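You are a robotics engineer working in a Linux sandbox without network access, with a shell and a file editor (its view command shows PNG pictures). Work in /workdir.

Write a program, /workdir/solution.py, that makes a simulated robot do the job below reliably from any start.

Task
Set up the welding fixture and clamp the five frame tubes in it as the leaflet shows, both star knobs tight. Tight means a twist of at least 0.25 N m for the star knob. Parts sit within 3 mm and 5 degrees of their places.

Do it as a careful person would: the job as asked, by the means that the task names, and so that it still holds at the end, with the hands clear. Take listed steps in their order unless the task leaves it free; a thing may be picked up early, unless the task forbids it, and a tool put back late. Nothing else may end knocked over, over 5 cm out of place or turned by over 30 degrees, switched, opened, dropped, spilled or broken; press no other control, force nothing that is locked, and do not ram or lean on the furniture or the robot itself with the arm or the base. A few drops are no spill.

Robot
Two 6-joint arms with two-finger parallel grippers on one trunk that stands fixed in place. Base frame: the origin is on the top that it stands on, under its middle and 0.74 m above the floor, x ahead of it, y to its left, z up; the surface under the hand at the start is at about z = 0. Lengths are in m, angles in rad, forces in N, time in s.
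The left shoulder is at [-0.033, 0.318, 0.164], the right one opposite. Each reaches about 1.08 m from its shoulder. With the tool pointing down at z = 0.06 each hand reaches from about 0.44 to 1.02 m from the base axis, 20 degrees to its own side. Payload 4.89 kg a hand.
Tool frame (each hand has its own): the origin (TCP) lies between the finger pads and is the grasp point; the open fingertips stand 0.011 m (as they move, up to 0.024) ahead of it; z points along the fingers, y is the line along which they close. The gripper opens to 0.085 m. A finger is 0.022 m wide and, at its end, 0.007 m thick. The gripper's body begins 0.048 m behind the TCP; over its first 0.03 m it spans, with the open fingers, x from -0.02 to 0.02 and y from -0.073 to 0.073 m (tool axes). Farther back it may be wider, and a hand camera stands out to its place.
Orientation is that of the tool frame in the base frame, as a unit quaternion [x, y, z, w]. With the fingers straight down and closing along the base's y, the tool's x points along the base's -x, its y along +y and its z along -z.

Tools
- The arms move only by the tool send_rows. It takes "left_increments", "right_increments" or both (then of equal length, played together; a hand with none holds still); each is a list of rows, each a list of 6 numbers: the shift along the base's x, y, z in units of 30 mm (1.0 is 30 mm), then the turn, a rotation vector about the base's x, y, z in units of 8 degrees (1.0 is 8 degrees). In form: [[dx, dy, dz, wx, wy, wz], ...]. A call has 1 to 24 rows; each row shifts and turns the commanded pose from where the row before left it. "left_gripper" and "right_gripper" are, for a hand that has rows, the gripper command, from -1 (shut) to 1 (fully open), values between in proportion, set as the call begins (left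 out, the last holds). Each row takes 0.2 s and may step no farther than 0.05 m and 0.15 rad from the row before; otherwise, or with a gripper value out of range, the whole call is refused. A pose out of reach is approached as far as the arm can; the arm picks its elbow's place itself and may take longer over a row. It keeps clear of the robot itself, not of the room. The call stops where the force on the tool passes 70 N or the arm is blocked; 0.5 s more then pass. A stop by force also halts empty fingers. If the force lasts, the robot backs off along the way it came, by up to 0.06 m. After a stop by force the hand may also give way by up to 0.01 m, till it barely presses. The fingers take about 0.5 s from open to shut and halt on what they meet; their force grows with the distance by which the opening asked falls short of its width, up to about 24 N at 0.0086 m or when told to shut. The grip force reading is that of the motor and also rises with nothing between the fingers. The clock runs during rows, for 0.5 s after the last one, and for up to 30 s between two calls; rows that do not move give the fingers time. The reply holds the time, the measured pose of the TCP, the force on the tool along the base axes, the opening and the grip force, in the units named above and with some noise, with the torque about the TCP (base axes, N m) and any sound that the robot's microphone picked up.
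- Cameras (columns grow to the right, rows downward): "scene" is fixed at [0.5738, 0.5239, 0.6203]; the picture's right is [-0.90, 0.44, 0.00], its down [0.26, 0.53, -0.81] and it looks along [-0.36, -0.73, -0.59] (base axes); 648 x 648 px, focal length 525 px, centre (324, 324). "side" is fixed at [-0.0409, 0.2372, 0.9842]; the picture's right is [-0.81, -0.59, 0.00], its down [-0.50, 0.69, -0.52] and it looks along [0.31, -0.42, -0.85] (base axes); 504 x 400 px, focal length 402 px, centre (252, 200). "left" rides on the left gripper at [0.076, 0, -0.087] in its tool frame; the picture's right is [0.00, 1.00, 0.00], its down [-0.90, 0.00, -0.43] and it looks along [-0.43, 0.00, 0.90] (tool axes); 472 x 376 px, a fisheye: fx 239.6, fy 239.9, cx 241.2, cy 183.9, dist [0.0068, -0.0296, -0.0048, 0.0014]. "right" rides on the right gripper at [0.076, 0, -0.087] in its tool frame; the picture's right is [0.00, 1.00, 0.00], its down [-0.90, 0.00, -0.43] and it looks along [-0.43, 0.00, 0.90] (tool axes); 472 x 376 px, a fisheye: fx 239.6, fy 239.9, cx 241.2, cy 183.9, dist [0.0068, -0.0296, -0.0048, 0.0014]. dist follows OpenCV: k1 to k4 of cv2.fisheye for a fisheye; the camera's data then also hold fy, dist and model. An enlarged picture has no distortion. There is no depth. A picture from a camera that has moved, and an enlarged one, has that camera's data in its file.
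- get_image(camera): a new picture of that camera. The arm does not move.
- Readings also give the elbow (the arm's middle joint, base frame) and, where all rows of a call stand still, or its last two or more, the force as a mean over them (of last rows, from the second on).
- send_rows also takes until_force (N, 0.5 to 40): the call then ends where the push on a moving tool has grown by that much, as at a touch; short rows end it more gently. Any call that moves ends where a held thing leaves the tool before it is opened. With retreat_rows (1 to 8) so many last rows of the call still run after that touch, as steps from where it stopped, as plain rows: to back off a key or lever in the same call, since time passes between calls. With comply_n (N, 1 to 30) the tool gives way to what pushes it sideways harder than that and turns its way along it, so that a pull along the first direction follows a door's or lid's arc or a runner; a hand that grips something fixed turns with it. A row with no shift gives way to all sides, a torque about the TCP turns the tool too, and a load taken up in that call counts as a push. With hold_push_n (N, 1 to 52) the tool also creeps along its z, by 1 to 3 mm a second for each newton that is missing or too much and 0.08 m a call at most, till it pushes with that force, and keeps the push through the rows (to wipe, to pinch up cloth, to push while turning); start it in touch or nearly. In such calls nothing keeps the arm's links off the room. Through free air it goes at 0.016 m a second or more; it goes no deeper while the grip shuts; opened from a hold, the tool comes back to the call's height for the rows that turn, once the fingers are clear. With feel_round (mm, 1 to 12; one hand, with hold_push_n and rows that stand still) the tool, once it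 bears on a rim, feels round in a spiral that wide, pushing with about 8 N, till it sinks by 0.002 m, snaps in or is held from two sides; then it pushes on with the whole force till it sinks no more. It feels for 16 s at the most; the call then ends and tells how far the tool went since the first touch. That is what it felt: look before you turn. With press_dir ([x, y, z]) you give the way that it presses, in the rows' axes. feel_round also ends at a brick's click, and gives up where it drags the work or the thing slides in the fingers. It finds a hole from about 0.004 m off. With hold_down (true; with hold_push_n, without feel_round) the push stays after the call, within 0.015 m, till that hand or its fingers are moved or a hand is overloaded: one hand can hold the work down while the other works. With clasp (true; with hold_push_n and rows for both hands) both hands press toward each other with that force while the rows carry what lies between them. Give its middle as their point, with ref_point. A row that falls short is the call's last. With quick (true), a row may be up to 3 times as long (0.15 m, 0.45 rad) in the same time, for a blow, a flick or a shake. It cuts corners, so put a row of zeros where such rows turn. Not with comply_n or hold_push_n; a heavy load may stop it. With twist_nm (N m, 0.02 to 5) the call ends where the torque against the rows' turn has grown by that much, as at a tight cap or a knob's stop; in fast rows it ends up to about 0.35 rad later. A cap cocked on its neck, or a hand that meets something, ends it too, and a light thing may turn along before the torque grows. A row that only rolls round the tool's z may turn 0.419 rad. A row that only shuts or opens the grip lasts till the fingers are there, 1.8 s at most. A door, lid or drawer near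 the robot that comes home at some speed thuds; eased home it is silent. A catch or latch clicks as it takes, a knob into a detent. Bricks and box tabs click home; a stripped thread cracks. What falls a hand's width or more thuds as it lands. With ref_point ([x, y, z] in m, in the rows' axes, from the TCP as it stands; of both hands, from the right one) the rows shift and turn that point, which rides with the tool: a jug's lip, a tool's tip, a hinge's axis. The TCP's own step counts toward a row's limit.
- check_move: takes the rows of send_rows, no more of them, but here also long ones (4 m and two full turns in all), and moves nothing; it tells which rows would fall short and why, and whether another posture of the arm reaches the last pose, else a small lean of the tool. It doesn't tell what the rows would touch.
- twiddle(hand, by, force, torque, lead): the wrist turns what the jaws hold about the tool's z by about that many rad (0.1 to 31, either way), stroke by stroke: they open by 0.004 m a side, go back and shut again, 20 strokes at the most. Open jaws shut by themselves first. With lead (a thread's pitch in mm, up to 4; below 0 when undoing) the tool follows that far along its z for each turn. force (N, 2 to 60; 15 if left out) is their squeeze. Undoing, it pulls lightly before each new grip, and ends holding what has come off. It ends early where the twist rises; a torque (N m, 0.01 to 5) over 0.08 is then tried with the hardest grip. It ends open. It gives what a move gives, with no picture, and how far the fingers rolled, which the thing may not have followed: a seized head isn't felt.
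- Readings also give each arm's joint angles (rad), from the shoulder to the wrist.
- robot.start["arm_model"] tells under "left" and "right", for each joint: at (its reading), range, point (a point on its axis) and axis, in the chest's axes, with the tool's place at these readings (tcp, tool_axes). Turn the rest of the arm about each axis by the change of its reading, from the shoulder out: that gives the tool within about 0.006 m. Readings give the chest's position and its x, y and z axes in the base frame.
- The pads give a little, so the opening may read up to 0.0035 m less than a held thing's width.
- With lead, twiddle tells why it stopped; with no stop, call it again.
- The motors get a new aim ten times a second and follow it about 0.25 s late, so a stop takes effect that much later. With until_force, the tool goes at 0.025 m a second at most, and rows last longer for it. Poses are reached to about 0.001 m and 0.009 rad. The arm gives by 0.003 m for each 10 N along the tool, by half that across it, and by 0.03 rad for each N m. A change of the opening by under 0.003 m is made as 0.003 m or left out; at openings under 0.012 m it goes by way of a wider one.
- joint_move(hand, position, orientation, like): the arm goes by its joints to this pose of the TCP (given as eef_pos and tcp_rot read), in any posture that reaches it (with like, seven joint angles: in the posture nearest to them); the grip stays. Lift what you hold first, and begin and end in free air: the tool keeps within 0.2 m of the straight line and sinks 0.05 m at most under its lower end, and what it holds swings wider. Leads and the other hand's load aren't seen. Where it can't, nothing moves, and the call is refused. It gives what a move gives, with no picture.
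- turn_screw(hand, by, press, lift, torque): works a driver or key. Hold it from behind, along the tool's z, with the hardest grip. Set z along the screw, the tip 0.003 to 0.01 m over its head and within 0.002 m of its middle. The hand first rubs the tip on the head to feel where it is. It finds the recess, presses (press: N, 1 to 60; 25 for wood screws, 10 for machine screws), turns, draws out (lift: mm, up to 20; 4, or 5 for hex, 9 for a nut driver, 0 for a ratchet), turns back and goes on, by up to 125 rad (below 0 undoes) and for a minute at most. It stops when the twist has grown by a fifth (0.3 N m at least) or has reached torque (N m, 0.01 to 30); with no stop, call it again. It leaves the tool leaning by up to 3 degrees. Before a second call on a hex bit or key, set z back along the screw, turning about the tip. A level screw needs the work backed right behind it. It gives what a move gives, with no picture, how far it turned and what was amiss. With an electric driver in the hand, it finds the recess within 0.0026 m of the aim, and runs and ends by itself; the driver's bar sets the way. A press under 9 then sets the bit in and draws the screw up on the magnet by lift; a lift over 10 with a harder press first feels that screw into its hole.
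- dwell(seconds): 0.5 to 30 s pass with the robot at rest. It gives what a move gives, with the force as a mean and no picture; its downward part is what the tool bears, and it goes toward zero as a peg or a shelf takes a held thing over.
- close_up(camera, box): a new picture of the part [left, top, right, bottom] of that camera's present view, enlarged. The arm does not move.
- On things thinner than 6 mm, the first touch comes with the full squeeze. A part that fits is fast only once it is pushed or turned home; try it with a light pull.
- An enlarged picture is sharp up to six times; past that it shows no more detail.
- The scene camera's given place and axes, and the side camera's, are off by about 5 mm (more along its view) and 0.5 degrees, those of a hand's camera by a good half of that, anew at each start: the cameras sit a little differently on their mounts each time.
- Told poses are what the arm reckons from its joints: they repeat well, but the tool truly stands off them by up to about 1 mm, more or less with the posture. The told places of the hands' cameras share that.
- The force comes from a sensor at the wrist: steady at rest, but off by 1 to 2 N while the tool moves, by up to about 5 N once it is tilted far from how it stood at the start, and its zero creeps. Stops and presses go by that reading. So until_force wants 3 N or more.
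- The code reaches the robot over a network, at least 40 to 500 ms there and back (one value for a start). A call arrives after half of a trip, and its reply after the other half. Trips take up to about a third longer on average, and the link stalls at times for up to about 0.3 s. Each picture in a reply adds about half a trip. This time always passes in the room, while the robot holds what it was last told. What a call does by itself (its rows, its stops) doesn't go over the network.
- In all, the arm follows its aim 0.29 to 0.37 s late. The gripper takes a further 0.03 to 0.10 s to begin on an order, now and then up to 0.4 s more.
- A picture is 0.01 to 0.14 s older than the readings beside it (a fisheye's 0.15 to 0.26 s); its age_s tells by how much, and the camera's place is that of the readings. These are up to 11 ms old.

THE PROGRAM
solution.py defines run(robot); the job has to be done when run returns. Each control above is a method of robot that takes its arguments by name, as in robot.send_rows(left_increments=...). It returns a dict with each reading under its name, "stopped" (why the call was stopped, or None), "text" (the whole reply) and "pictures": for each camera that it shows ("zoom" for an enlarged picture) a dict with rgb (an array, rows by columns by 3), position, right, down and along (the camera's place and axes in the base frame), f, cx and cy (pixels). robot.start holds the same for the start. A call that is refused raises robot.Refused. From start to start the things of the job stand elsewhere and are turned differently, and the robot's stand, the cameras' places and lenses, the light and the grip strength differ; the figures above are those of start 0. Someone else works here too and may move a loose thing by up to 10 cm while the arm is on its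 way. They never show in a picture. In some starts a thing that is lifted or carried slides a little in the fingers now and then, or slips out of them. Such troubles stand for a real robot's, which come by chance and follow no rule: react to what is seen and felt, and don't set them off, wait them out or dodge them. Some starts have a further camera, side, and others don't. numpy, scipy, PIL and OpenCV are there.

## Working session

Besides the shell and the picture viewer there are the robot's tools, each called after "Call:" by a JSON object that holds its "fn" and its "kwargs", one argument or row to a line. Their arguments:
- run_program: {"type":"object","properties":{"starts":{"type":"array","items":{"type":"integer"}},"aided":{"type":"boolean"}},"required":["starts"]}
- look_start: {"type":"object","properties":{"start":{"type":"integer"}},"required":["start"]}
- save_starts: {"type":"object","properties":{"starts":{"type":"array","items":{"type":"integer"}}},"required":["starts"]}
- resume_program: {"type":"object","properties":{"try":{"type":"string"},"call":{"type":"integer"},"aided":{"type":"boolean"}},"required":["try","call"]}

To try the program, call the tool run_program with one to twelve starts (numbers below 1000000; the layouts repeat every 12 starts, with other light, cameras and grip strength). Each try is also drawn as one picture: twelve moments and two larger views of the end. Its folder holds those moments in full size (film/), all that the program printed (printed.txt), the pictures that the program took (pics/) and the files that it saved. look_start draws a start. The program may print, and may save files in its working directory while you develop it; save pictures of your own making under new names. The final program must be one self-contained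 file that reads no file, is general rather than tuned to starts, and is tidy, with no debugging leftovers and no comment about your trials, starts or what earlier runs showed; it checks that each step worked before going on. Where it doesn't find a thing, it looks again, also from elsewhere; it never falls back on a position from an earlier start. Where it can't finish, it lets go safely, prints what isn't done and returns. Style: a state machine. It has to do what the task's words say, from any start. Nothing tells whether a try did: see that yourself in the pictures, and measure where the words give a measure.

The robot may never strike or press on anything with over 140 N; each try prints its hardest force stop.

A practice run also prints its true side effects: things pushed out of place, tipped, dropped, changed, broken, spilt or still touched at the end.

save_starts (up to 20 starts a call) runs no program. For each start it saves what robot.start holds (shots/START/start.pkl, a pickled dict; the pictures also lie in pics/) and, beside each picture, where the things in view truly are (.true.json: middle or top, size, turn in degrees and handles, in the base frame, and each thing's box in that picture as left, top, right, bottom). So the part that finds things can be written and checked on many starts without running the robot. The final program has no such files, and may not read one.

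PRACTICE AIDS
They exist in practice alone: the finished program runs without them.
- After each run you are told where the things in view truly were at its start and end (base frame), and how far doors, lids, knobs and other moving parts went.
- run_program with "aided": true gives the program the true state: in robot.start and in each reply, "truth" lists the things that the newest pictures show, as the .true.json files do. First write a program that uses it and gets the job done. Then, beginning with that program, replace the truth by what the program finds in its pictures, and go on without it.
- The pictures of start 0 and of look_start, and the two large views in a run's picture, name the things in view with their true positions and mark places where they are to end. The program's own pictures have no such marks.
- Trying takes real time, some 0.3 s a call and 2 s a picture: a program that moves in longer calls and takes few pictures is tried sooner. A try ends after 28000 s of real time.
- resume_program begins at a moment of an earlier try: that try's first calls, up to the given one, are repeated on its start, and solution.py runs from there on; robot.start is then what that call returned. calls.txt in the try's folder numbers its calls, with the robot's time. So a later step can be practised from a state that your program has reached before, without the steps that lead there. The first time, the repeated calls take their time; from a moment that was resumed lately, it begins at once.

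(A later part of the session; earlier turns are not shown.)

```bash
cd /workdir && cat src/50_parts.py src/60_workplace.py
```

```text
# ------------------------------------------------------------------ finding the parts

FOUND = 0.35                    # the least score of an outline that counts as a part
SURE = 0.7                      # with this score there is no need to search on
# How far a pose may be off: three shifts and three turns.
LYING = np.array([0.02, 0.02, 0, 0, 0, 0.5])
NEARLY_LYING = np.array([0.02, 0.02, 0.002, 0.02, 0.02, 0.5])
TUMBLED = np.array([0.02, 0.02, 0.005, 0.1, 0.1, 0.5])
ANYHOW = np.array([0.02, 0.02, 0.02, 0.3, 0.3, 0.5])


def outline(view, kind, pose, whole):
    """Points of a part, in its frame, that make its outline in a view, and their normals."""
    pieces, scale = [], view.scale(apply(pose, kind.middle))
    spacing = np.clip(8 / scale, 0.002, 0.004)
    for corners in kind.hulls if whole else kind.coloured(pose[2, :3]):
        pixels = view.project(apply(pose, corners))
        order = cv2.convexHull(pixels.astype(np.float32), returnPoints=False).ravel()
        sides = np.roll(pixels[order], -1, axis=0) - pixels[order]
        pieces.append((corners[order], pixels[order], unit(sides)[:, ::-1] * (1, -1)))
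    all_points, all_normals = [], []
    for corners, pixels, normals in pieces:
        sides = np.roll(corners, -1, axis=0) - corners
        spans = np.minimum(length(sides), length(np.roll(pixels, -1, axis=0) - pixels) / scale)
        ends = np.cumsum(spans)
        stations = np.arange(spacing / 2, ends[-1], spacing)
        k = np.searchsorted(ends, stations)
        points = corners[k] + sides[k] * (1 - (ends[k] - stations) / spans[k])[:, None]
        outside = view.project(apply(pose, points)) + normals[k] * 0.001 * scale
        free = np.all([np.max(outside @ n.T - np.sum(p * n, axis=1), axis=1) > 0 for _, p, n in pieces], axis=0)
        all_points.append(points[free])
        all_normals.append(normals[k][free])
    if kind.bore and abs(pose[2, 2]) > 0.7:
        side = np.sign(pose[2, 2])
        points, normals = rims(view, pose, Z * side * kind.body[0].half[2], kind.bore)
        all_points.append(points)
        all_normals.append(-side * normals)
    return np.vstack(all_points), np.vstack(all_normals)


def visible_outline(view, kind, pose, solids, whole=False):
    points, normals = outline(view, kind, pose, whole)
    pegs = [peg.moved(pose) for peg in kind.pegs]
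    seen = view.sees(apply(pose, points), Solids(solids.prisms + pegs) if pegs else solids, border=6)
    return points[seen], normals[seen]


def showing(views, kind, pose):
    """The views that may hold something of a part."""
    middle = apply(pose, kind.middle)
    return [view for view in views if np.all(
        np.abs(view.project(middle) - view.size / 2) < view.size / 2 + kind.size * view.scale(middle))]


def contrast(kind, pose, views, solids):
    """How well a kind's colour ends at its outline: on the whole, and on its worst side.

    Before things of the same colour, an edge in the picture has to do instead.
    """
    steps, sides = [], []
    for view in views:
        points, normals = visible_outline(view, kind, pose, solids)
        if len(points):
            points = apply(pose, points)
            across = normals * np.maximum(0.0025 * view.scale(points), 2)[:, None]
            pixels = view.project(points)
            beside = np.array([pixels - across, pixels + across])
            inner, outer = view.sample(view.colours[kind.colour], beside)
            step = inner - outer
            doubtful = np.any([view.shows(solids, kind.colour, side) for side in beside], axis=0)
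            if doubtful.any():
                step = np.where(doubtful, inner * np.clip(2 * view.sharpness(points, normals) - 0.7, 0, 1), step)
            steps.append(step)
            way = normals @ view.pose[:2, :2].T
            sides.append(np.floor(np.arctan2(way[:, 1], way[:, 0]) * 4 / np.pi))
    if sum(map(len, steps)) < 12:
        return 0.0
    steps, sides = np.concatenate(steps), np.concatenate(sides)
    worst = min(steps[sides == k].mean() for k in set(sides) if np.sum(sides == k) > 1)
    return float(2 * steps.mean() + worst) / 3


def score(kind, pose, views, solids):
    """How well the views bear out a part at a pose."""
    agreement = []
    for view, (point, normal, shown) in itertools.product(views, kind.marks):
        point = apply(pose, point[None])
        if angle(pose[:3, :3] @ normal, view.pose[:3, 3] - point[0]) < 0.8 and view.sees(point, solids)[0]:
            colour = view.sample(view.colours[kind.colour], view.project(point)[None])[0, 0]
            agreement.append(1 - abs(colour - shown))
    return contrast(kind, pose, views, solids) * min(1, 0.5 + 0.7 * np.mean(agreement or [1]))


def fit(kind, pose, views, solids, play, reaches=(0.007, 0.004, 0.002, 0.0012), axes=np.eye(3)):
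    """The pose near a given one that best fits the part's outline in the views.

    The play tells how far the given pose may be off, along and about the axes.
    """
    middle, x = apply(pose, kind.middle), np.zeros(6)

    def posed(x):
        return shifted(turn_about(middle, axes @ (x * play)[3:]) @ pose, axes @ (x * play)[:3])

    for reach in reaches:
        found, now = [], posed(x)
        for view, piece in itertools.product(views, (kind, *kind.trim)):
            points, normals = visible_outline(view, piece, now, solids)
            if len(points):
                pixels, weights = view.edges(apply(now, points), normals, reach, view.colours[piece.colour])
                noise = np.hypot(0.5, reach / 4 * view.scale(apply(now, points)))
                found.append((view, points, normals, pixels, weights, noise))

        def misfit(x):
            rows, moved = [x], posed(x)
            for view, points, normals, pixels, weights, noise in found:
                off = np.sum(normals * (view.project(apply(moved, points)) - pixels), axis=1) / noise
                rows.append(0.5 * weights * off / (1 + off ** 2) ** 0.3)
            return np.concatenate(rows)

        x = optimize.least_squares(misfit, x, method="lm", ftol=1e-3).x
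    return posed(x)


def slide(kind, pose, view, downs):
    """Where a part now sits that had this pose in the fingers; None if it has not moved.

    It can only have slid down, in one of these directions of the tool's frame, and turned
    between the pads. Its silhouette is tried on the picture's edges for all such moves,
    and a move has to earn its place by a clearly better match.
    """
    axes, pinch = view.tool[:3, :3], apply(view.tool, 0.012 * Z)
    ways = unit(np.linspace(*downs, 1 + int(angle(*downs) / 0.3))[::-1] * (1, 0, 1)) @ axes.T
    falls, drifts, ways = (np.array(column) for column in zip(*itertools.product(
        np.arange(26) / 1000, np.linspace(-1, 1, 7), ways)))
    levers = np.cross(apply(pose, kind.middle) - pinch, ways) @ axes[:, 1]
    best = -np.inf, None
    for pitch in np.radians(np.arange(-60, 61, 2)):
        turned = turn_about(pinch, pitch * axes[:, 1]) @ pose
        points, normals = visible_outline(view, kind, turned, Solids([]), whole=True)
        shifts = falls[:, None] * ways + drifts[:, None] * np.cross(axes[:, 1], ways) * (0.001 + 0.012 * abs(pitch))
        moved = (falls > 0.0015) | (pitch != 0)
        doubt = 0.07 * moved + 3 * falls + 0.02 * np.abs(drifts)
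        doubt += abs(pitch) * np.where(levers * np.sign(pitch) > 0.006, 0.15, 0.6)
        if len(points) > 12:
            merit = view.sharpness(apply(turned, points) + shifts[:, None], normals).mean(1) - doubt
            k = np.argmax(merit)
            if merit[k] > best[0]:
                best = merit[k], shifted(turned, shifts[k]) if falls[k] > 0.0025 or abs(pitch) > 0.1 else None
    return best[1]


def footprints(kind, rest, yaw):
    """Stencils of the part seen from above, of a band round it, and of the grain of its outline."""
    pose = kind.resting(rest, yaw, 0, 0, 0)
    offsets = Chart.stencil(kind.size + 0.014)
    inside = np.zeros(offsets.shape[:2], np.uint8)
    for corners in kind.hulls:
        cells = (apply(pose, corners)[:, 1::-1] - offsets[0, 0]) / Chart.PITCH
        cv2.fillConvexPoly(inside, cv2.convexHull(np.int32(cells * 16)), 1, shift=4)
    distance = ndimage.distance_transform_edt(inside == 0) * Chart.PITCH
    core, band = ndimage.binary_erosion(inside), (distance > 0.002) & (distance < 0.009)
    a, b = np.gradient(ndimage.gaussian_filter(inside.astype(float), 0.6))
    return core / core.sum(), band / band.sum(), np.array([a * a - b * b, 2 * a * b]) / np.sum(a * a + b * b)


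def proposals(kind, rest, views, chart, solids, lift=0.0, by_edges=False):
    """Poses at which the views, laid flat at the part's height, show its shape in its colour.

    Before things of the same colour only its edges can give it away.
    """
    height = lift + np.mean([apply(rest, c)[:, 2].mean() + 0.002 for c in kind.coloured(rest[2, :3])])
    sums, weights = np.zeros((4, *chart.shape), np.float32), np.zeros((2, *chart.shape), np.float32)
    for view in views:
        seen = chart.seen(view, solids, height)
        masks = np.array([seen & chart.clear_of(view, solids, kind.colour, height), seen])
        sums[:2] += masks * chart.lay(view, view.colours[kind.colour], height)
        weights += masks
        if by_edges and seen.any():
            sums[2:] += seen * chart.grain(view, height)
    telling, colour, *grain = sums / np.maximum(weights, 1)[[0, 1, 1, 1]]
    upright = abs(rest[2, 2]) > 0.99
    period = kind.period if upright or kind in TUBES else 2 * np.pi
    yaws = np.arange(0, period + 1e-6, min(0.008 / kind.size, 0.25))
    best, best_yaw = np.zeros((2, *chart.shape))
    for yaw in yaws:
        core, band, rim = footprints(kind, rest, yaw)
        match = correlate((telling + colour) / 2 if by_edges else telling, core - band)
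        if by_edges:
            match += correlate(colour, core) * sum(map(correlate, grain, rim))
        best_yaw[match > best] = yaw
        best = np.maximum(best, match)
    peaks = np.argwhere((best == ndimage.maximum_filter(best, 9)) & (best > 0.2))
    peaks = sorted(map(tuple, peaks), key=lambda cell: -best[cell])
    return [kind.resting(rest, best_yaw[cell], *chart.xy[cell], chart.ground[cell]) for cell in peaks]


def overlaps(part, solids):
    """Whether a part lies well inside other things."""
    core = part.kind.middle + 0.6 * (part.kind.skin - part.kind.middle)
    return np.mean(solids.distance(apply(part.pose, core)) < 0) > 0.15


def refined(kind, pose, views, solids):
    """The part near a pose. It keeps that pose's height and tilt unless the views speak against them."""
    pose = fit(kind, pose, views, solids, LYING)
    parts = [Part(kind, pose, score(kind, pose, views, solids))]
    if len(views) > 1 and 0.1 < parts[0].score < 0.65:
        pose = fit(kind, pose, views, solids, ANYHOW)
        if apply(pose, kind.corners)[:, 2].min() > -0.0025:
            parts.append(Part(kind, pose, score(kind, pose, views, solids) - 0.12))
    return max(parts, key=lambda part: part.score)


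def lying(kind, count, views, chart, plate, things):
    """Possible parts of a kind that lie on the bench or the rack as they usually do."""
    solids, found = Solids(things), []

    def possible(pose):
        above_bench = apply(pose, kind.corners)[:, 2].min() > -0.006
        return above_bench and over(BENCH, plate, pose[:3, 3]) and not overlaps(Part(kind, pose), solids)

    for rest in kind.rests[:kind.usual] + [UPRIGHT] * (kind in PLUGS):
        poses = proposals(kind, rest, views, chart, solids)
        poses = itertools.islice(filter(possible, poses), 2 * count + 2)
        found += [refined(kind, pose, showing(views, kind, pose), solids) for pose in poses]
    return found


def settled(kind, pose, chart, relief):
    """The pose in which a part, let down at this one, comes to rest on a relief."""
    weight = apply(pose, kind.bulk.mean(0))
    points, tilt = apply(pose, kind.bulk) - weight, np.zeros(3)
    steps = np.array(list(itertools.product((0, -1, 1, -3, 3), (0, -1, 1, -3, 3), [0])))
    for size in [0.03] * 10 + [0.01] * 3:
        tilts = tilt + size * steps
        tilted = points @ Rotation.from_rotvec(tilts).as_matrix().transpose(0, 2, 1)
        heights = np.max(relief[chart.cells(weight + tilted)] - tilted[..., 2], axis=1)
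        best = np.argmin(heights + 0.002 * length(tilts))
        tilt = tilts[best]
    return shifted(turn_about(weight, tilt) @ pose, Z * (heights[best] - weight[2]))


def tumbled(kind, count, views, chart, plate, things):
    """Possible parts of a kind that lie any way up, also across or on top of other things."""
    solids, starts = Solids(things), []
    relief = chart.relief(solids)
    reliefs = relief, ndimage.grey_erosion(relief, 5)
    for rest, lift in itertools.product(kind.rests, (0, 0.016, 0.032)):
        poses = proposals(kind, rest, views, chart, solids, lift, by_edges=True)[:count + 2]
        spins = _spins(6 if kind is KNOB and abs(rest[2, 2]) < 0.9 else 1)      # it looks round from above
        for pose, spin, heights in itertools.product(poses, spins, reliefs):
            middle = frame(apply(pose, kind.middle))
            start = settled(kind, middle @ spin @ inverse(middle) @ pose, chart, heights)
            new = all(np.abs(apply(start, kind.skin) - apply(other, kind.skin)).max() > 0.005 for other in starts)
            if new and over(BENCH, plate, start[:3, 3]) and start[2, 3] < 0.15:
                starts.append(start)
    return likeliest(kind, 8 + 4 * count, starts, views, plate, solids, TUMBLED)


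def by_trim(kind, count, views, chart, plate, things):
    """Possible parts of a kind that point any way round a speck of their trim's colour."""
    solids, specks, starts = Solids(things), [], []
    for piece, lift in itertools.product(kind.trim, (0, 0.012, 0.024)):
        for pose in proposals(piece, piece.rests[0], views, chart, solids, lift)[:count + 1]:
            speck = apply(pose, piece.middle) + Z * lift
            if over(BENCH, plate, speck) and all(length(speck - other) > 0.015 for other in specks):
                specks.append(speck)
                starts += [shifted(spin @ turn(X * tilt) @ frame(-piece.middle), speck)
                           for tilt in np.linspace(0, np.pi, 7) for spin in _spins(1 + int(10 * np.sin(tilt)))]
    rough = likeliest(kind, 3 * count, starts, views, plate, solids, ANYHOW)
    starts = [part.pose @ turn(Z * kind.period * k / 3) for part in rough for k in range(3)]
    return likeliest(kind, 3 * count, starts, views, plate, solids, ANYHOW)


def likeliest(kind, count, starts, views, plate, solids, play):
    """The best of the parts that can be fitted near some poses. They have to rest on something."""

    def fitted(pose, reaches):
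        near = showing(views, kind, pose)
        pose = fit(kind, pose, near, solids, play, reaches)
        points = apply(pose, kind.bulk)
        gap = min(solids.distance(points).min(), points[:, 2].min())
        return Part(kind, pose, score(kind, pose, near, solids) - 0.05 - 40 * max(abs(gap) - 0.003, 0))

    rough = [fitted(start, (0.007, 0.004)) for start in starts]
    rough.sort(key=lambda part: -credit(part, views, plate, solids))
    return [fitted(part.pose, (0.004, 0.002, 0.0012)) for part in rough[:count]]


def credit(part, views, plate, solids):
    """A candidate's score: more if its trim shows, less where a shadow or what sits on a stud could pass for it."""
    kind, height = part.kind, part.middle[2] - plate[2, 3]
    trim = sum(max(contrast(piece, part.pose, showing(views, kind, part.pose), solids), 0) for piece in kind.trim)
    doubtful = kind is KNOB and height < STUD_TOP or kind is WASHER and height > 0.044
    return part.score + 0.5 * trim - 0.25 * (doubtful and over(PLATE, plate, part.middle))


def times_missed(part, misses):
    """How often a loose part of this kind could not be had at this spot."""
    near = [miss for miss in misses if miss.kind is part.kind and length(miss.middle - part.middle) < 0.015]
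    return 0 if part.place else len(near)


def find_parts(kind, count, views, chart, plate, things, guesses, misses, sure):
    """Up to so many parts of a kind, each with room of its own. The search goes on until all are sure."""
    solids = Solids(things)
    expected = [refined(kind, pose, showing(views, kind, pose), solids) for pose in guesses]
    credits = {part: credit(part, views, plate, solids) for part in expected}

    def rank(part):
        return credits[part] + (0.12 if part in expected else -0.1 * times_missed(part, misses))

    for search in (lying, by_trim, tumbled):
        found, parts = search(kind, count, views, chart, plate, things), []
        credits.update((part, credit(part, views, plate, solids)) for part in found)
        for part in sorted(credits, key=rank, reverse=True):
            taken = Solids(things + [p for other in parts for p in other.prisms()])
            if credits[part] > FOUND and len(parts) < count and not overlaps(part, taken):
                parts.append(part)
        if len(parts) == count and all(min(rank(part), credits[part]) > sure for part in parts):
            break
    return parts


# ------------------------------------------------------------------ the workplace

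DOWN = -Z


def leaning(azimuth, lean):
    """A line of sight that leans off the vertical."""
    return np.array([np.sin(lean) * np.cos(azimuth), np.sin(lean) * np.sin(azimuth), -np.cos(lean)])


def widened(points, margin):
    return np.vstack([points + margin * way for way in (X, Y, -X, -Y)])


class Workplace:
    """The two hands and what is known of the bench; moves and looks that avoid collisions."""

    def __init__(self, robot):
        self.robot, self.readings = robot, dict(robot.start)
        self.hands = [Hand(robot, name, self.readings) for name in HANDS]
        self.rng = np.random.default_rng(1)
        self.plate = None
        self.parts = []                 # all that are known, but for a held one
        self.spurned = []               # (hand, tool pose) at which something went wrong
        self.choose_parking()

    def choose_parking(self):
        """Each arm waits swung as far round its own side as the room allows."""
        postures = np.array([(swung, -0.1, 1.55, 1.45, np.pi / 2, 0) for swung in np.linspace(0, -2.5, 26)])
        for hand in self.hands:
            slack = Space(hand.arm, Solids(self.furniture()), hand_balls(FULL_OPENING)).slack(postures)
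            hand.parking = postures[max(np.argmin(np.r_[slack > 0, False]) - 1, 0)]

    def other(self, hand):
        return self.hands[hand is self.hands[0]]

    def furniture(self):
        if self.plate is None:
            return mast() + UNSEEN_BENCH
        return mast() + fixture(self.plate) + surroundings(self.plate)

    def things(self, but=None):
        return self.furniture() + [p for part in self.parts if part is not but for p in part.prisms()]

    @contextmanager
    def without(self, part):
        """The bench as it will be once a part has been taken away."""
        parts, self.parts = self.parts, [other for other in self.parts if other is not part]
        try:
            yield
        finally:
            self.parts = parts

    def whereabouts(self, part):
        """The middle of a part in the base frame, whether it is held or not."""
        holder = [hand.pose for hand in self.hands if hand.held is part]
        return apply(holder[0], part.middle) if holder else part.middle

    def obstacles(self, hand, but=None):
        """What a hand has to keep clear of, with the other arm parked."""
        other = self.other(hand)
        return Solids(self.things(but) + other.arm.prisms(other.parking))

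    def space(self, hand):
        other = self.other(hand)
        return Space(hand.arm, Solids(self.things() + other.arm.prisms(other.joints)), hand.carried())

    def spite(self, hand, poses):
        """What it costs to try again near poses that failed."""
        cost = np.zeros(len(poses))
        for who, pose in self.spurned:
            if who is hand:
                near = length(poses[:, :3, 3] - pose[:3, 3]) < 0.13
                cost += near * (0.3 + 2 * (length((poses - pose)[:, :3, :3].reshape(-1, 9)) < 0.3))
        return cost

    def travel(self, hand, pose):
        """Bring a hand to a pose through free air."""
        q, allowed = hand.arm.solve(pose)
        try:
            if not allowed[0]:
                raise Trouble(f"a pose is out of the {hand.name} arm's reach")
            *way, last = self.space(hand).path(hand.joints, q[0], self.rng)
            for posture in way:
                hand.glide(posture)
            hand.glide(last, pose)
        except Trouble:
            if not hand.held or hand.holds():
                self.spurned.append((hand, pose))
            raise

    def rise(self, hand):
        """Lift a hand straight up until it is well clear of everything."""
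        poses = np.array([shifted(hand.aim, Z * lift) for lift in np.arange(0, 0.13, 0.01)])
        q, allowed = hand.arm.solve(poses)
        count = np.argmin(np.r_[allowed, False])
        if count:
            best = np.argmax(np.minimum(self.space(hand).slack(q[:count]), 0.04) - 0.001 * np.arange(count))
            if best:
                hand.line(poses[best], step=0.005, until_force=25)

    def park(self, hand):
        if np.abs(hand.joints - hand.parking).max() > 0.1:
            self.travel(hand, hand.arm.forward(hand.parking)[0][0])

    def call_on(self, hand):
        """Make room for a hand."""
        self.park(self.other(hand))

    def snap(self, hand, points):
        """A picture of the points from where the hand is."""
        hand.follow([hand.aim])
        reply = self.robot.close_up(camera=hand.name, box=hand.camera.box(hand.pose, points))
        other = self.other(hand)
        arms = hand.arm.prisms(hand.joints, 0.008)[:-2] + other.arm.prisms(other.joints, 0.008)
        return View(reply["pictures"]["zoom"], hand.camera, hand.pose, finger_balls(hand.width), arms)

    def viewpoint(self, hand, points, distance, sight=DOWN, yaw=None):
        """The cost and tool pose of the best look at the points, as near to the wish as can be."""
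        sights = [sight, DOWN] + [leaning(a, lean) for lean in (0.3, 0.6, 0.9) for a in np.arange(8) * np.pi / 4]
        middle, poses, costs = points.mean(0), [], []
        for way, farther, k in itertools.product(sights, (1, 1.35), range(8)):
            heading = k * np.pi / 4 + (yaw or 0)
            pose = turn(swing(DOWN, way)) @ tool_down((0, 0, 0), heading) @ turn(Y * 0.15)
            eye = middle - way * distance * farther
            poses.append(shifted(pose, eye - apply(pose, hand.camera.mount[:3, 3])))
            costs.append(3 * angle(way, sight) + 2 * (farther - 1) + (yaw is not None) * min(k, 8 - k))
        q, allowed = hand.arm.solve(poses)
        solids = self.obstacles(hand)
        allowed[allowed] = Space(hand.arm, solids, hand_balls(FULL_OPENING)).slack(q[allowed]) > 0
        costs = np.array(costs) + 0.4 * np.abs(q - hand.joints) @ Arm.LEVERS + self.spite(hand, np.array(poses))
        best = np.inf, None
        for k in sorted(np.flatnonzero(allowed), key=costs.__getitem__):
            if costs[k] >= best[0]:
                break
            eye = apply(poses[k], hand.camera.mount[:3, 3])
            blockers = Solids(solids.prisms + hand.arm.prisms(q[k], 0.008)[:-2])
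            hidden = blockers.first_hit(eye, unit(points - eye)) < length(points - eye) - 0.003
            if costs[k] + 6 * hidden.mean() < best[0]:
                best = costs[k] + 6 * hidden.mean(), poses[k]
        return best

    def look(self, points, distance, hand=None, margin=0.0, **wish):
        """Move a hand, or the better placed one, to look at the points. None if it cannot."""
        options = [(*self.viewpoint(h, points, distance, **wish), h) for h in ([hand] if hand else self.hands)]
        _, pose, hand = min(options, key=lambda option: option[0])
        if pose is None:
            return None
        self.call_on(hand)
        if hand.opening < FULL_OPENING:
            hand.grip(FULL_OPENING)
        self.travel(hand, pose)
        return self.snap(hand, widened(points, margin))
```

```bash
cd /workdir && cat src/70_plans.py src/80_seating.py
```

```text
# ------------------------------------------------------------------ planning a transfer

MOST_TILT = np.radians(62)
SPARES = ((0.008, 0.9), (0.014, 0.3), (0.022, 0.0))         # fingers wider than the part, and the cost
LIFTS = np.array([0, 0.01, 0.022, 0.036, 0.05, 0.065, 0.08, 0.1, 0.12])
NO_LOAD = np.zeros((0, 4))
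DRAG_OPENING = 0.006            # shut tips could jam in a bore


@dataclass
class Berth:
    """A tool pose to which the hand can come straight down."""

    pose: np.ndarray
    opening: float
    lift: float
    cost: float
    way_out: tuple = ()         # the offsets through which the load is lifted away

    @property
    def hover(self):
        return shifted(self.pose, Z * self.lift)


@dataclass
class Goal:
    """Poses, in the plate's frame, any of which will do for a part. Without a place it is set aside."""

    poses: np.ndarray
    cost: float = 0.0
    place: Place = None


@dataclass
class Plan:
    hand: Hand
    part: Part
    grip: np.ndarray            # the tool in the part's frame
    width: float
    pick: Berth
    target: np.ndarray          # the part in the plate's frame
    drop: Berth
    goal: Goal
    cost: float

    @property
    def place(self):
        return self.goal.place


@dataclass
class Tug:
    """The fingertips come down on a part that cannot be gripped, and draw it along a way."""

    hand: Hand
    part: Part
    berth: Berth
    way: np.ndarray


@cache
def all_grips(kind):
    """Every way to hold a kind of part: tool poses in its frame, widths and costs."""
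    own, grips = Solids(kind.body + kind.pegs), []
    for point, axis, width, cost in kind.grips:
        balls = hand_balls(width + 0.008)
        downward = X if axis[2] == 1 else unit(axis[2] * axis - Z)
        for k, side, (rank, (ahead, aside)) in itertools.product(range(24), (1, -1), enumerate(kind.depths)):
            y, z = side * axis, apply(turn(axis * k * np.pi / 12), downward)
            pose = frame(point, np.c_[np.cross(y, z), y, z]) @ frame((aside, 0, ahead - fingertip(width)))
            if np.min(own.distance(apply(pose, balls[:, :3])) - balls[:, 3]) > 0.002:
                grips.append((pose, width, cost + 0.6 * rank))
    return tuple(map(np.array, zip(*grips)))


def berth(arm, solids, pose, width, load, spares=SPARES):
    """The best opening and height from which to come down to a tool pose, or None."""
    q, allowed = arm.solve([shifted(pose, Z * lift) for lift in LIFTS])
    q, options = q[:np.argmin(np.r_[allowed, False])], []
    for spare, cost in spares if len(q) > 3 else ():
        balls = hand_balls(width, width + spare)
        carried = np.vstack([balls, load])
        free = Space(arm, solids, carried).slack(q[3:]) > -0.004
        top = 3 + np.argmax(free)
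        tool, links = arm.clearance(q[:top], carried, solids)
        tool = tool[:, :len(balls)]
        if not free.any() or tool.min() < 0.0008 or links.min() < 0.008:
            break
        heights = apply(pose, balls[:, :3])[:, 2] - balls[:, 3]
        cramp = np.max(0.6 * np.minimum(heights - heights.min(), 0.012) - tool, initial=0)
        cost += 200 * cramp + 40 * max(0.025 - links.min(), 0)
        options.append(Berth(pose, width + spare, LIFTS[top], cost, (Z * LIFTS[top],)))
    return min(options, key=lambda option: option.cost, default=None)


def low_berth(arm, solids, pose, width, load):
    """A berth for a part under the arm's own shoulder, which has to be drawn out before it can rise; or None."""
    outward = (pose[:3, 3] - arm.shoulder) * (1, 1, 0)
    found = length(outward) < 0.4 and berth(arm, solids, pose, width, NO_LOAD)
    if not found:
        return None
    space = Space(arm, solids, np.vstack([hand_balls(width), load]))
    as_it_lies = arm.clearance(arm.solve(pose)[0], space.carried, solids)[1][0]
    heights = ((0.044, 0.008), (0.014, min(0.008, as_it_lies - 0.001)))         # with the load's gap to the arm
    for (height, gap), reach, veer in itertools.product(heights, (0.06, 0.11, 0.16), (0, 0.5, -0.5, 1, -1)):
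        step = apply(turn(Z * veer), reach * unit(outward))
        way = np.array([Z * height, Z * height + step, Z * 0.08 + step])
        offsets = np.linspace(way[:-1], way[1:], 8, axis=1).reshape(-1, 3)
        q, allowed = arm.solve([shifted(pose, offset) for offset in offsets])
        tool, laden = arm.clearance(q, space.carried, solids)
        links = arm.clearance(q, hand_balls(width), solids)[1]
        clear = tool.min() > 0.004 and links.min() > 0.008 and laden.min() > gap
        if allowed.all() and clear and space.slack(q[-1:])[0] > 0:
            return replace(found, way_out=tuple(way), cost=found.cost + 1 + 5 * reach)
    return None


def strain(arm, poses, most_tilt, tilt_cost):
    """Joint angles for tool poses and how awkward they are; infinite where the arm cannot."""
    tilt = np.arccos(np.clip(-poses[:, 2, 2], -1, 1))
    q, cost = np.zeros((len(poses), 6)), np.full(len(poses), np.inf)
    sound = np.flatnonzero((tilt < most_tilt) & (np.abs(poses[:, 2, 1]) < 0.45))
    if len(sound):
        q[sound], allowed = arm.solve(poses[sound])
        sound = sound[allowed]
        margin = np.minimum(q[sound] - arm.limits[:, 0], arm.limits[:, 1] - q[sound])
        cost[sound] = tilt_cost * tilt[sound] + 5 * np.maximum(0.3 - margin, 0).sum(1)
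    return q, cost


def roomy(arm, solids, q, openings):
    """In which postures the hand, opened so far, and the arm touch nothing."""
    free = np.zeros(len(q), bool)
    for opening in set(openings):
        tool, links = arm.clearance(q[openings == opening], hand_balls(opening), solids)
        free[openings == opening] = (tool.min(1) > 0.0008) & (links > 0.008)
    return free


def presses(part):
    """Spots on a part's top, and tool poses in which the fingertips hover just over them."""
    points, spots = apply(part.pose, part.kind.bulk), []
    for point in sorted(points[points[:, 2] > points[:, 2].max() - 0.002], key=lambda p: length(p - part.middle)):
        if all(length(point - spot) > max(0.009, part.kind.size / 4) for spot in spots):
            spots.append(np.r_[point[:2], points[:, 2].max()])
    turns = [tool_down((0, 0, 0), k * np.pi / 12) @ turn(Y * lean * np.pi / 12)
             @ frame((0.011 * np.sign(lean), 0, -fingertip(DRAG_OPENING))) for k in range(24) for lean in range(-4, 5)]
    return np.repeat(spots, len(turns), axis=0), np.array([shifted(t, s + 0.002 * Z) for s in spots for t in turns])


class Planner:
    """Chooses the hand, the grip and the target for a part."""

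    def __init__(self, work):
        self.work = work

    def to_places(self, places):
        return [Goal(place.pose @ np.array(place.kind.alike), place=place) for place in places]

    def aside(self, part, hand, taker):
        """Goals on free spots of the bench that suit a hand, and the one that takes the part from there."""
        kind, plate = part.kind, self.work.plate
        xs, ys = np.arange(-0.32, 0.28, 0.03), np.arange(-0.52, 0.53, 0.03)
        spots = np.array([(x, y, 0.012 - PLATE_TOP) for x in xs for y in ys])
        reaches = [length(apply(plate, spots)[:, :2] - h.arm.shoulder[:2]) for h in (hand, taker)]
        solids = Solids(self.work.things(but=part))
        room = solids.distance(apply(plate, spots))
        costs = 15 * np.maximum(np.abs(np.array(reaches) - 0.55) - 0.2, 0).sum(0) + 30 * (0.1 - room)
        costs += length(apply(plate, spots) - self.work.whereabouts(part)) + 0.5 * length(spots)
        rests = kind.rests + ([kind.grounded(inverse(plate) @ hand.load)] if part is hand.held else [])
        alike, goals, used = np.array(kind.alike[::1 + len(kind.alike) // 9]), [], []
        for k in sorted(np.flatnonzero(room > 0.035), key=costs.__getitem__):
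            if len(used) < 6 and all(length(spots[k] - spot) > 0.07 for spot in used):
                before = len(goals)
                for (rank, rest), yaw in itertools.product(enumerate(rests), np.arange(8) * np.pi / 4):
                    pose = kind.resting(rest, yaw, *spots[k, :2], -PLATE_TOP)
                    skin = apply(plate @ pose, kind.skin)
                    gap = solids.distance(skin).min()
                    if gap > 0.022 and over(BENCH, plate, skin).all():
                        goals.append(Goal(pose @ alike, costs[k] + 8 * rank + 20 * max(0.05 - gap, 0)))
                used += [spots[k]] * (len(goals) > before)
        return goals

    def plan(self, hand, part, goals, limit=np.inf):
        """The cheapest way for a hand to bring a part to one of the goals, or None."""
        kind, arm, solids = part.kind, hand.arm, self.work.obstacles(hand, but=part)
        if part is hand.held:
            grips, widths, costs = inverse(part.pose)[None], np.array([hand.width]), np.zeros(1)
            q = hand.joints[None]
        else:
            grips, widths, costs = all_grips(kind)
            q, extra = strain(arm, part.pose @ grips, MOST_TILT, 2)
            extra += self.work.spite(hand, part.pose @ grips) + 0.1 * np.abs(q - hand.joints) @ Arm.LEVERS
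            costs = costs + extra
            sound = np.flatnonzero(costs < limit)
            sound = sound[roomy(arm, solids, q[sound], widths[sound] + SPARES[0][0])]
            grips, widths, costs, q = (a[sound] for a in (grips, widths, costs, q))
        rows = []
        for goal in goals if len(grips) else ():
            screwed = goal.place is not None and kind is KNOB
            drops = (self.work.plate @ goal.poses[:, None] @ grips).reshape(-1, 4, 4)
            ends, extra = strain(arm, drops, 0.12 if screwed else MOST_TILT, 8 if kind in TUBES else 5)
            extra += screwed * 0.5 * (np.pi + ends[:, 5] * arm.mirror[1]) + self.work.spite(hand, drops)
            n, g = np.divmod(np.arange(len(drops)), len(grips))
            total = goal.cost + costs[g] + extra + 0.1 * np.abs(ends - q[g]) @ Arm.LEVERS
            rows += [(total[k], g[k], goal.poses[n[k]], drops[k], goal) for k in np.flatnonzero(total < limit)]
        berths, best = {}, None

        def berth_at(pose, g, finder=berth):
            key = finder, *np.round(pose[:3].ravel(), 3)
            if key not in berths:
                berths[key] = finder(arm, solids, pose, widths[g], kind.balls(inverse(grips[g])))
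            return berths[key]

        for cost, g, target, pose, goal in sorted(rows, key=lambda row: row[0]):
            if cost >= limit or len(berths) > 800:
                break
            if part is hand.held:
                pick = Berth(hand.pose, 0, 0, 0)
            else:
                pick = berth_at(part.pose @ grips[g], g) or berth_at(part.pose @ grips[g], g, low_berth)
            drop = pick and berth_at(pose, g)
            if drop and cost + pick.cost + drop.cost < limit:
                limit = cost + pick.cost + drop.cost
                best = Plan(hand, part, grips[g], widths[g], pick, target, drop, goal, limit)
        return best

    def direct(self, parts, places, hands):
        """The cheapest plan that brings one of the parts to one of the places, or None."""
        best, goals = None, self.to_places(places)
        for hand, part in itertools.product(hands, parts):
            best = self.plan(hand, part, goals, best.cost if best else DEAREST) or best
        return best

    def relay(self, part, places, hands):
        """A plan that sets a part aside; if possible so that it can go to one of the places from there."""
        spot = apply(self.work.plate, places[0].pose[:3, 3] if places else np.zeros(3))
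        taker = min(self.work.hands, key=lambda h: abs(length(spot[:2] - h.arm.shoulder[:2]) - 0.55))
        fallback = None
        for hand in sorted(hands, key=lambda h: h is not taker):
            goals = self.aside(part, hand, taker)
            for _ in range(10):
                plan = self.plan(hand, part, goals)
                if plan is None:
                    break
                set_aside = Part(part.kind, self.work.plate @ plan.target)
                with self.work.without(part):
                    if not places or self.direct([set_aside], places, self.work.hands):
                        return plan
                fallback = fallback or plan
                goals = [goal for goal in goals if goal is not plan.goal]
        return fallback

    def free_ways(self, part):
        """Offsets along which a part can slide over what it lies on."""
        plate, solids = self.work.plate, Solids(self.work.things(but=part))
        points = apply(part.pose, part.kind.bulk)
        points = points[points[:, 2] > points[:, 2].min() + 0.003]
        least = min(solids.distance(points).min(), 0.002) - 0.001
        if least < -0.005:              # it stands in a hole
            return
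        for spoke in _spokes(8) + [-spoke for spoke in _spokes(8)]:
            for reach in (0.015, 0.03, 0.05, 0.075, 0.11):
                way = reach * spoke
                level = np.ptp(ground(plate, [part.middle, part.middle + way])) == 0
                swept = points + np.linspace(0 * way, way, 12)[:, None]
                if not (level and over(BENCH, plate, swept[-1]).all() and solids.distance(swept).min() > least):
                    break
                yield way

    def ease(self, part, offset, limit):
        """What it would cost to grip a part once it has been shifted; infinite if more than the limit."""
        moved, cost = Part(part.kind, shifted(part.pose, offset)), np.inf
        with self.work.without(part):
            for hand in self.work.hands:
                plan = self.plan(hand, moved, [Goal(inverse(self.work.plate) @ moved.pose[None])], min(cost, limit))
                cost = plan.cost if plan else cost
        return cost

    def footholds(self, hand, part):
        """The handiest berths on top of a part, each with the spot that the fingertips press."""
        spots, poses = presses(part)
        solids, (q, costs) = self.work.obstacles(hand), strain(hand.arm, poses, MOST_TILT, 1)
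        costs += 20 * length(spots - part.middle) + self.work.spite(hand, poses)
        order = np.argsort(costs)[:np.isfinite(costs).sum()]
        for k in order[roomy(hand.arm, solids, q[order], np.full(len(order), DRAG_OPENING))]:
            found = berth(hand.arm, solids, poses[k], DRAG_OPENING, NO_LOAD, [(0, costs[k])])
            if found:
                yield hand, spots[k], found

    def tug(self, part):
        """The best way to draw a part to where it can be gripped, or None."""
        starts = [start for hand in self.work.hands for start in itertools.islice(self.footholds(hand, part), 40)]
        solids = {hand: self.work.obstacles(hand, but=part) for hand in self.work.hands}
        best, limit = None, 3 * DEAREST
        for way in sorted(self.free_ways(part), key=length):
            costs = np.array([found.cost + 100 * abs(np.cross(spot - part.middle, unit(way))[2]) + 20 * length(way)
                              for _, spot, found in starts])
            for k in np.argsort(costs)[:np.sum(costs < limit)]:
                hand, _, found = starts[k]
                line = [shifted(found.pose, share * way - 0.001 * Z) for share in np.linspace(0, 1, 8)]
                q, allowed = hand.arm.solve(line)
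                clear = allowed.all() and roomy(hand.arm, solids[hand], q, np.full(len(q), DRAG_OPENING)).all()
                if clear and berth(hand.arm, solids[hand], line[-1], DRAG_OPENING, NO_LOAD, [(0, 0)]):
                    cost = costs[k] + self.ease(part, 0.8 * way, limit - costs[k])
                    if cost < limit:
                        best, limit = Tug(hand, part, found, way), cost
                    break
        return best

    def wrench(self, place):
        """A hand, and the berth in which its fingers stand round a knob on its stud."""
        options = []
        for hand, yaw in itertools.product(self.work.hands, np.arange(8) * np.pi / 4):
            pose = hand.plate @ tool_down(place.pose[:3, 3] + Z * (0.011 + fingertip(0.044)), yaw)
            found = berth(hand.arm, self.work.obstacles(hand), pose, 0.06, NO_LOAD)
            if found:
                q, cost = strain(hand.arm, pose[None], MOST_TILT, 0)
                cost += abs(q[0, 5]) + 0.3 * np.abs(q[0] - hand.joints) @ Arm.LEVERS
                options.append((found.cost + cost[0], hand, found))
        if not options:
            raise Trouble("no hand can get at the knob")
        return min(options, key=lambda option: option[0])[1:]

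    def best(self, parts, places, hands):
        """A plan for one of the parts: straight to one of the places, or else by way of the bench."""
        relays = (self.relay(part, places, hands) for part in parts)
        return self.direct(parts, places, hands) or next(filter(None, relays), None)


# ------------------------------------------------------------------ seating a part by touch

SEATED = 0.0035                 # a part that stops this close above its place is in
TUBE_SEATED = 0.016             # a tube may have slid down in the fingers by this much
TIGHTEN_TO = 0.45               # N m, safely over the 0.25 that counts as tight
LONG_TUBE_WEIGHT = -3.5 * Z


def imbalance(hand, torque_when_empty):
    """How far along itself a lifted long tube is off its supposed place, by the torque of its weight."""
    expected = np.cross(hand.load[:3, 3] - apply(hand.pose, SENSOR), LONG_TUBE_WEIGHT)
    per_metre = np.cross(hand.load[:3, 2], LONG_TUBE_WEIGHT)
    return abs((hand.wrist_torque - torque_when_empty - expected) @ per_metre) / (per_metre @ per_metre)


def height_over(hand, target):
    """How far the middle of the held part is above that of its target."""
    middle = hand.held.kind.middle
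    return apply(hand.load, middle)[2] - apply(target, middle)[2]


def come_down(hand, pose):
    """Line the held part up over a pose and lower it there, where nothing should be in its way."""
    over_it = shifted(pose, Z * max(height_over(hand, pose), 0))
    if hand.lower(over_it, 10) or hand.lower(pose, 8):
        raise Trouble(f"the {hand.held.kind.name} met something {1000 * height_over(hand, pose):.0f} mm too early")


def check_depth(hand, target):
    if height_over(hand, target) > (TUBE_SEATED if hand.held.kind in TUBES else SEATED):
        raise Trouble(f"the {hand.held.kind.name} stopped {1000 * height_over(hand, target):.0f} mm above its place")


def set_down(hand, target):
    """Stand the held part on the bench."""
    come_down(hand, shifted(target, Z * 0.02))
    hand.lower(shifted(target, -Z * 0.008), 3.5, step=0.0015)


def draw_along(tug):
    """Press the fingertips on a part's top and draw it over what it lies on."""
    hand, kind, over_it = tug.hand, tug.part.kind, tug.berth.pose
    depth = 0.016 if kind is BLOCK else 0.006               # a block rocks on its pegs
    early = hand.line(shifted(over_it, Z * 0.003), step=0.005, until_force=4)
    if early or not hand.line(shifted(over_it, -Z * depth), step=0.001, until_force=3):
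        raise Trouble(f"the fingertips did not find the top of the {kind.name}")
    push = {"hold_push_n": 8 if kind is LONG_TUBE else 6, "press_dir": [0, 0, -1]}
    hand.follow([hand.aim] * 4, **push)
    hand.line(shifted(hand.aim, tug.way), step=0.004, until_force=15, **push)


def push_home(hand, target):
    """Bring pegs into their holes, or a bore down its stud."""
    come_down(hand, shifted(target, Z * (hand.held.kind.entry + 0.013)))
    hand.lower(shifted(target, -Z * 0.003), 8, step=0.002)
    if height_over(hand, target) > SEATED:
        hand.follow([hand.aim] * 4, hold_push_n=14, feel_round=4, press_dir=[0, 0, -1])
        hand.check_hold()
    check_depth(hand, target)


def lay_tube(hand, target, outward, way):
    """Lay a tube between its stops, which leave it hardly any play.

    One end goes down first and feels for its stop, then the other end follows,
    and last the tube is pushed outward against the corner blocks.
    """
    half = hand.held.kind.body[0].half[2]
    along = way * target[:3, 2]
    inside = shifted(target, -0.003 * outward)
    raised = shifted(inside, Z * 0.013)
    pivot = raised[:3, 3] + along * half - Z * 0.003
    tilted = turn_about(pivot, np.cross(Z, along) * 0.01 / half) @ raised
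    come_down(hand, shifted(tilted, -along * (0.003 + 0.03 * half)))
    for force in (4, 8):
        if not hand.lower(shifted(tilted, along * 0.02), force, step=0.001):
            raise Trouble("the tube's end did not find its stop")
        found = along * ((hand.load[:3, 3] - tilted[:3, 3]) @ along)
        if found @ along > -0.0015:
            break
    hand.lower(shifted(raised, found), 10, step=0.002)
    if hand.lower(shifted(inside, found + Z * 0.002), 10, step=0.002):
        check_depth(hand, target)
        found = found + Z * height_over(hand, target)
        hand.lower(shifted(inside, found + Z * 0.002), 20)
    if outward.any():
        if not hand.lower(shifted(target, found + Z * 0.002 + 0.005 * outward), 6, step=0.001):
            raise Trouble("the tube's side did not find the corner blocks")
    hand.lower(shifted(hand.aim @ hand.held.pose, -Z * 0.005), 8, step=0.001)
    check_depth(hand, target)


def start_thread(hand, target, feel):
    """Set a knob on its stud and turn it on until a light pull shows that it has caught."""
    on_top = shifted(target, Z * KNOB.entry)
    come_down(hand, shifted(on_top, Z * 0.008))
    if not hand.lower(shifted(on_top, -Z * 0.006), 4, step=0.001):
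        raise Trouble("the knob did not find its stud")
    if feel:
        hand.follow([hand.aim] * 4, hold_push_n=6, feel_round=4, press_dir=[0, 0, -1])
        found = hand.load
        hand.line(shifted(hand.aim, Z * 0.008))
        hand.take_bearings()
        hand.lower(shifted(found, Z * 0.006), 8)
        hand.lower(shifted(found, -Z * 0.004), 4, step=0.001)
    poses = np.array([turn_about(target[:3, 3], -Z * 0.14 * k) @ hand.aim for k in range(1, 41)])
    q, allowed = hand.arm.solve(poses)
    allowed &= np.r_[True, np.abs(np.diff(q[:, 5])) < 1]
    poses = poses[:np.argmin(np.r_[allowed, False])]
    for half in (poses[:20], poses[20:]):
        if len(half):
            hand.follow(shifted(half, Z * (hand.aim[2, 3] - half[0, 2, 3])), hold_push_n=7, press_dir=[0, 0, -1])
    hand.check_hold()
    hand.line(shifted(hand.aim, Z * 0.0015))
    if not hand.lower(shifted(hand.aim @ hand.held.pose, Z * 0.005), 5, step=0.001):
        raise Trouble("the knob's thread did not catch")


def screw_down(hand):
    """Twiddle the knob between the open fingers down its stud, until a fresh grip cannot turn it on."""
    working = hand.aim
    for _ in range(6):
        reply = hand.note(hand.robot.twiddle(hand=hand.name, by=20, force=20, torque=TIGHTEN_TO,
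                                             lead=1000 * THREAD_PITCH))
        hand.aim = hand.pose
        if "torque" in str(reply["stopped"]) and abs(reply["fingers rolled"]) < 0.5:
            return
        hand.grip(0.07)
        hand.line(working)
    raise Trouble("the knob does not get tight")


def check_knob(hand, target):
    """Feel, from the fingers' place round a knob, that it has gone all the way down."""
    top = target[2, 3] + KNOB.corners[:, 2].max()
    hand.line(shifted(hand.aim, Z * 0.04), until_force=15)
    hand.grip(0.02)
    reach = fingertip(hand.width)
    touched = hand.line(shifted(hand.aim, Z * (top - 0.006 + reach - hand.aim[2, 3])), step=0.002, until_force=4)
    if not touched or hand.pose[2, 3] - reach > top + 0.003:
        raise Trouble("the knob does not sit on its washer")
```

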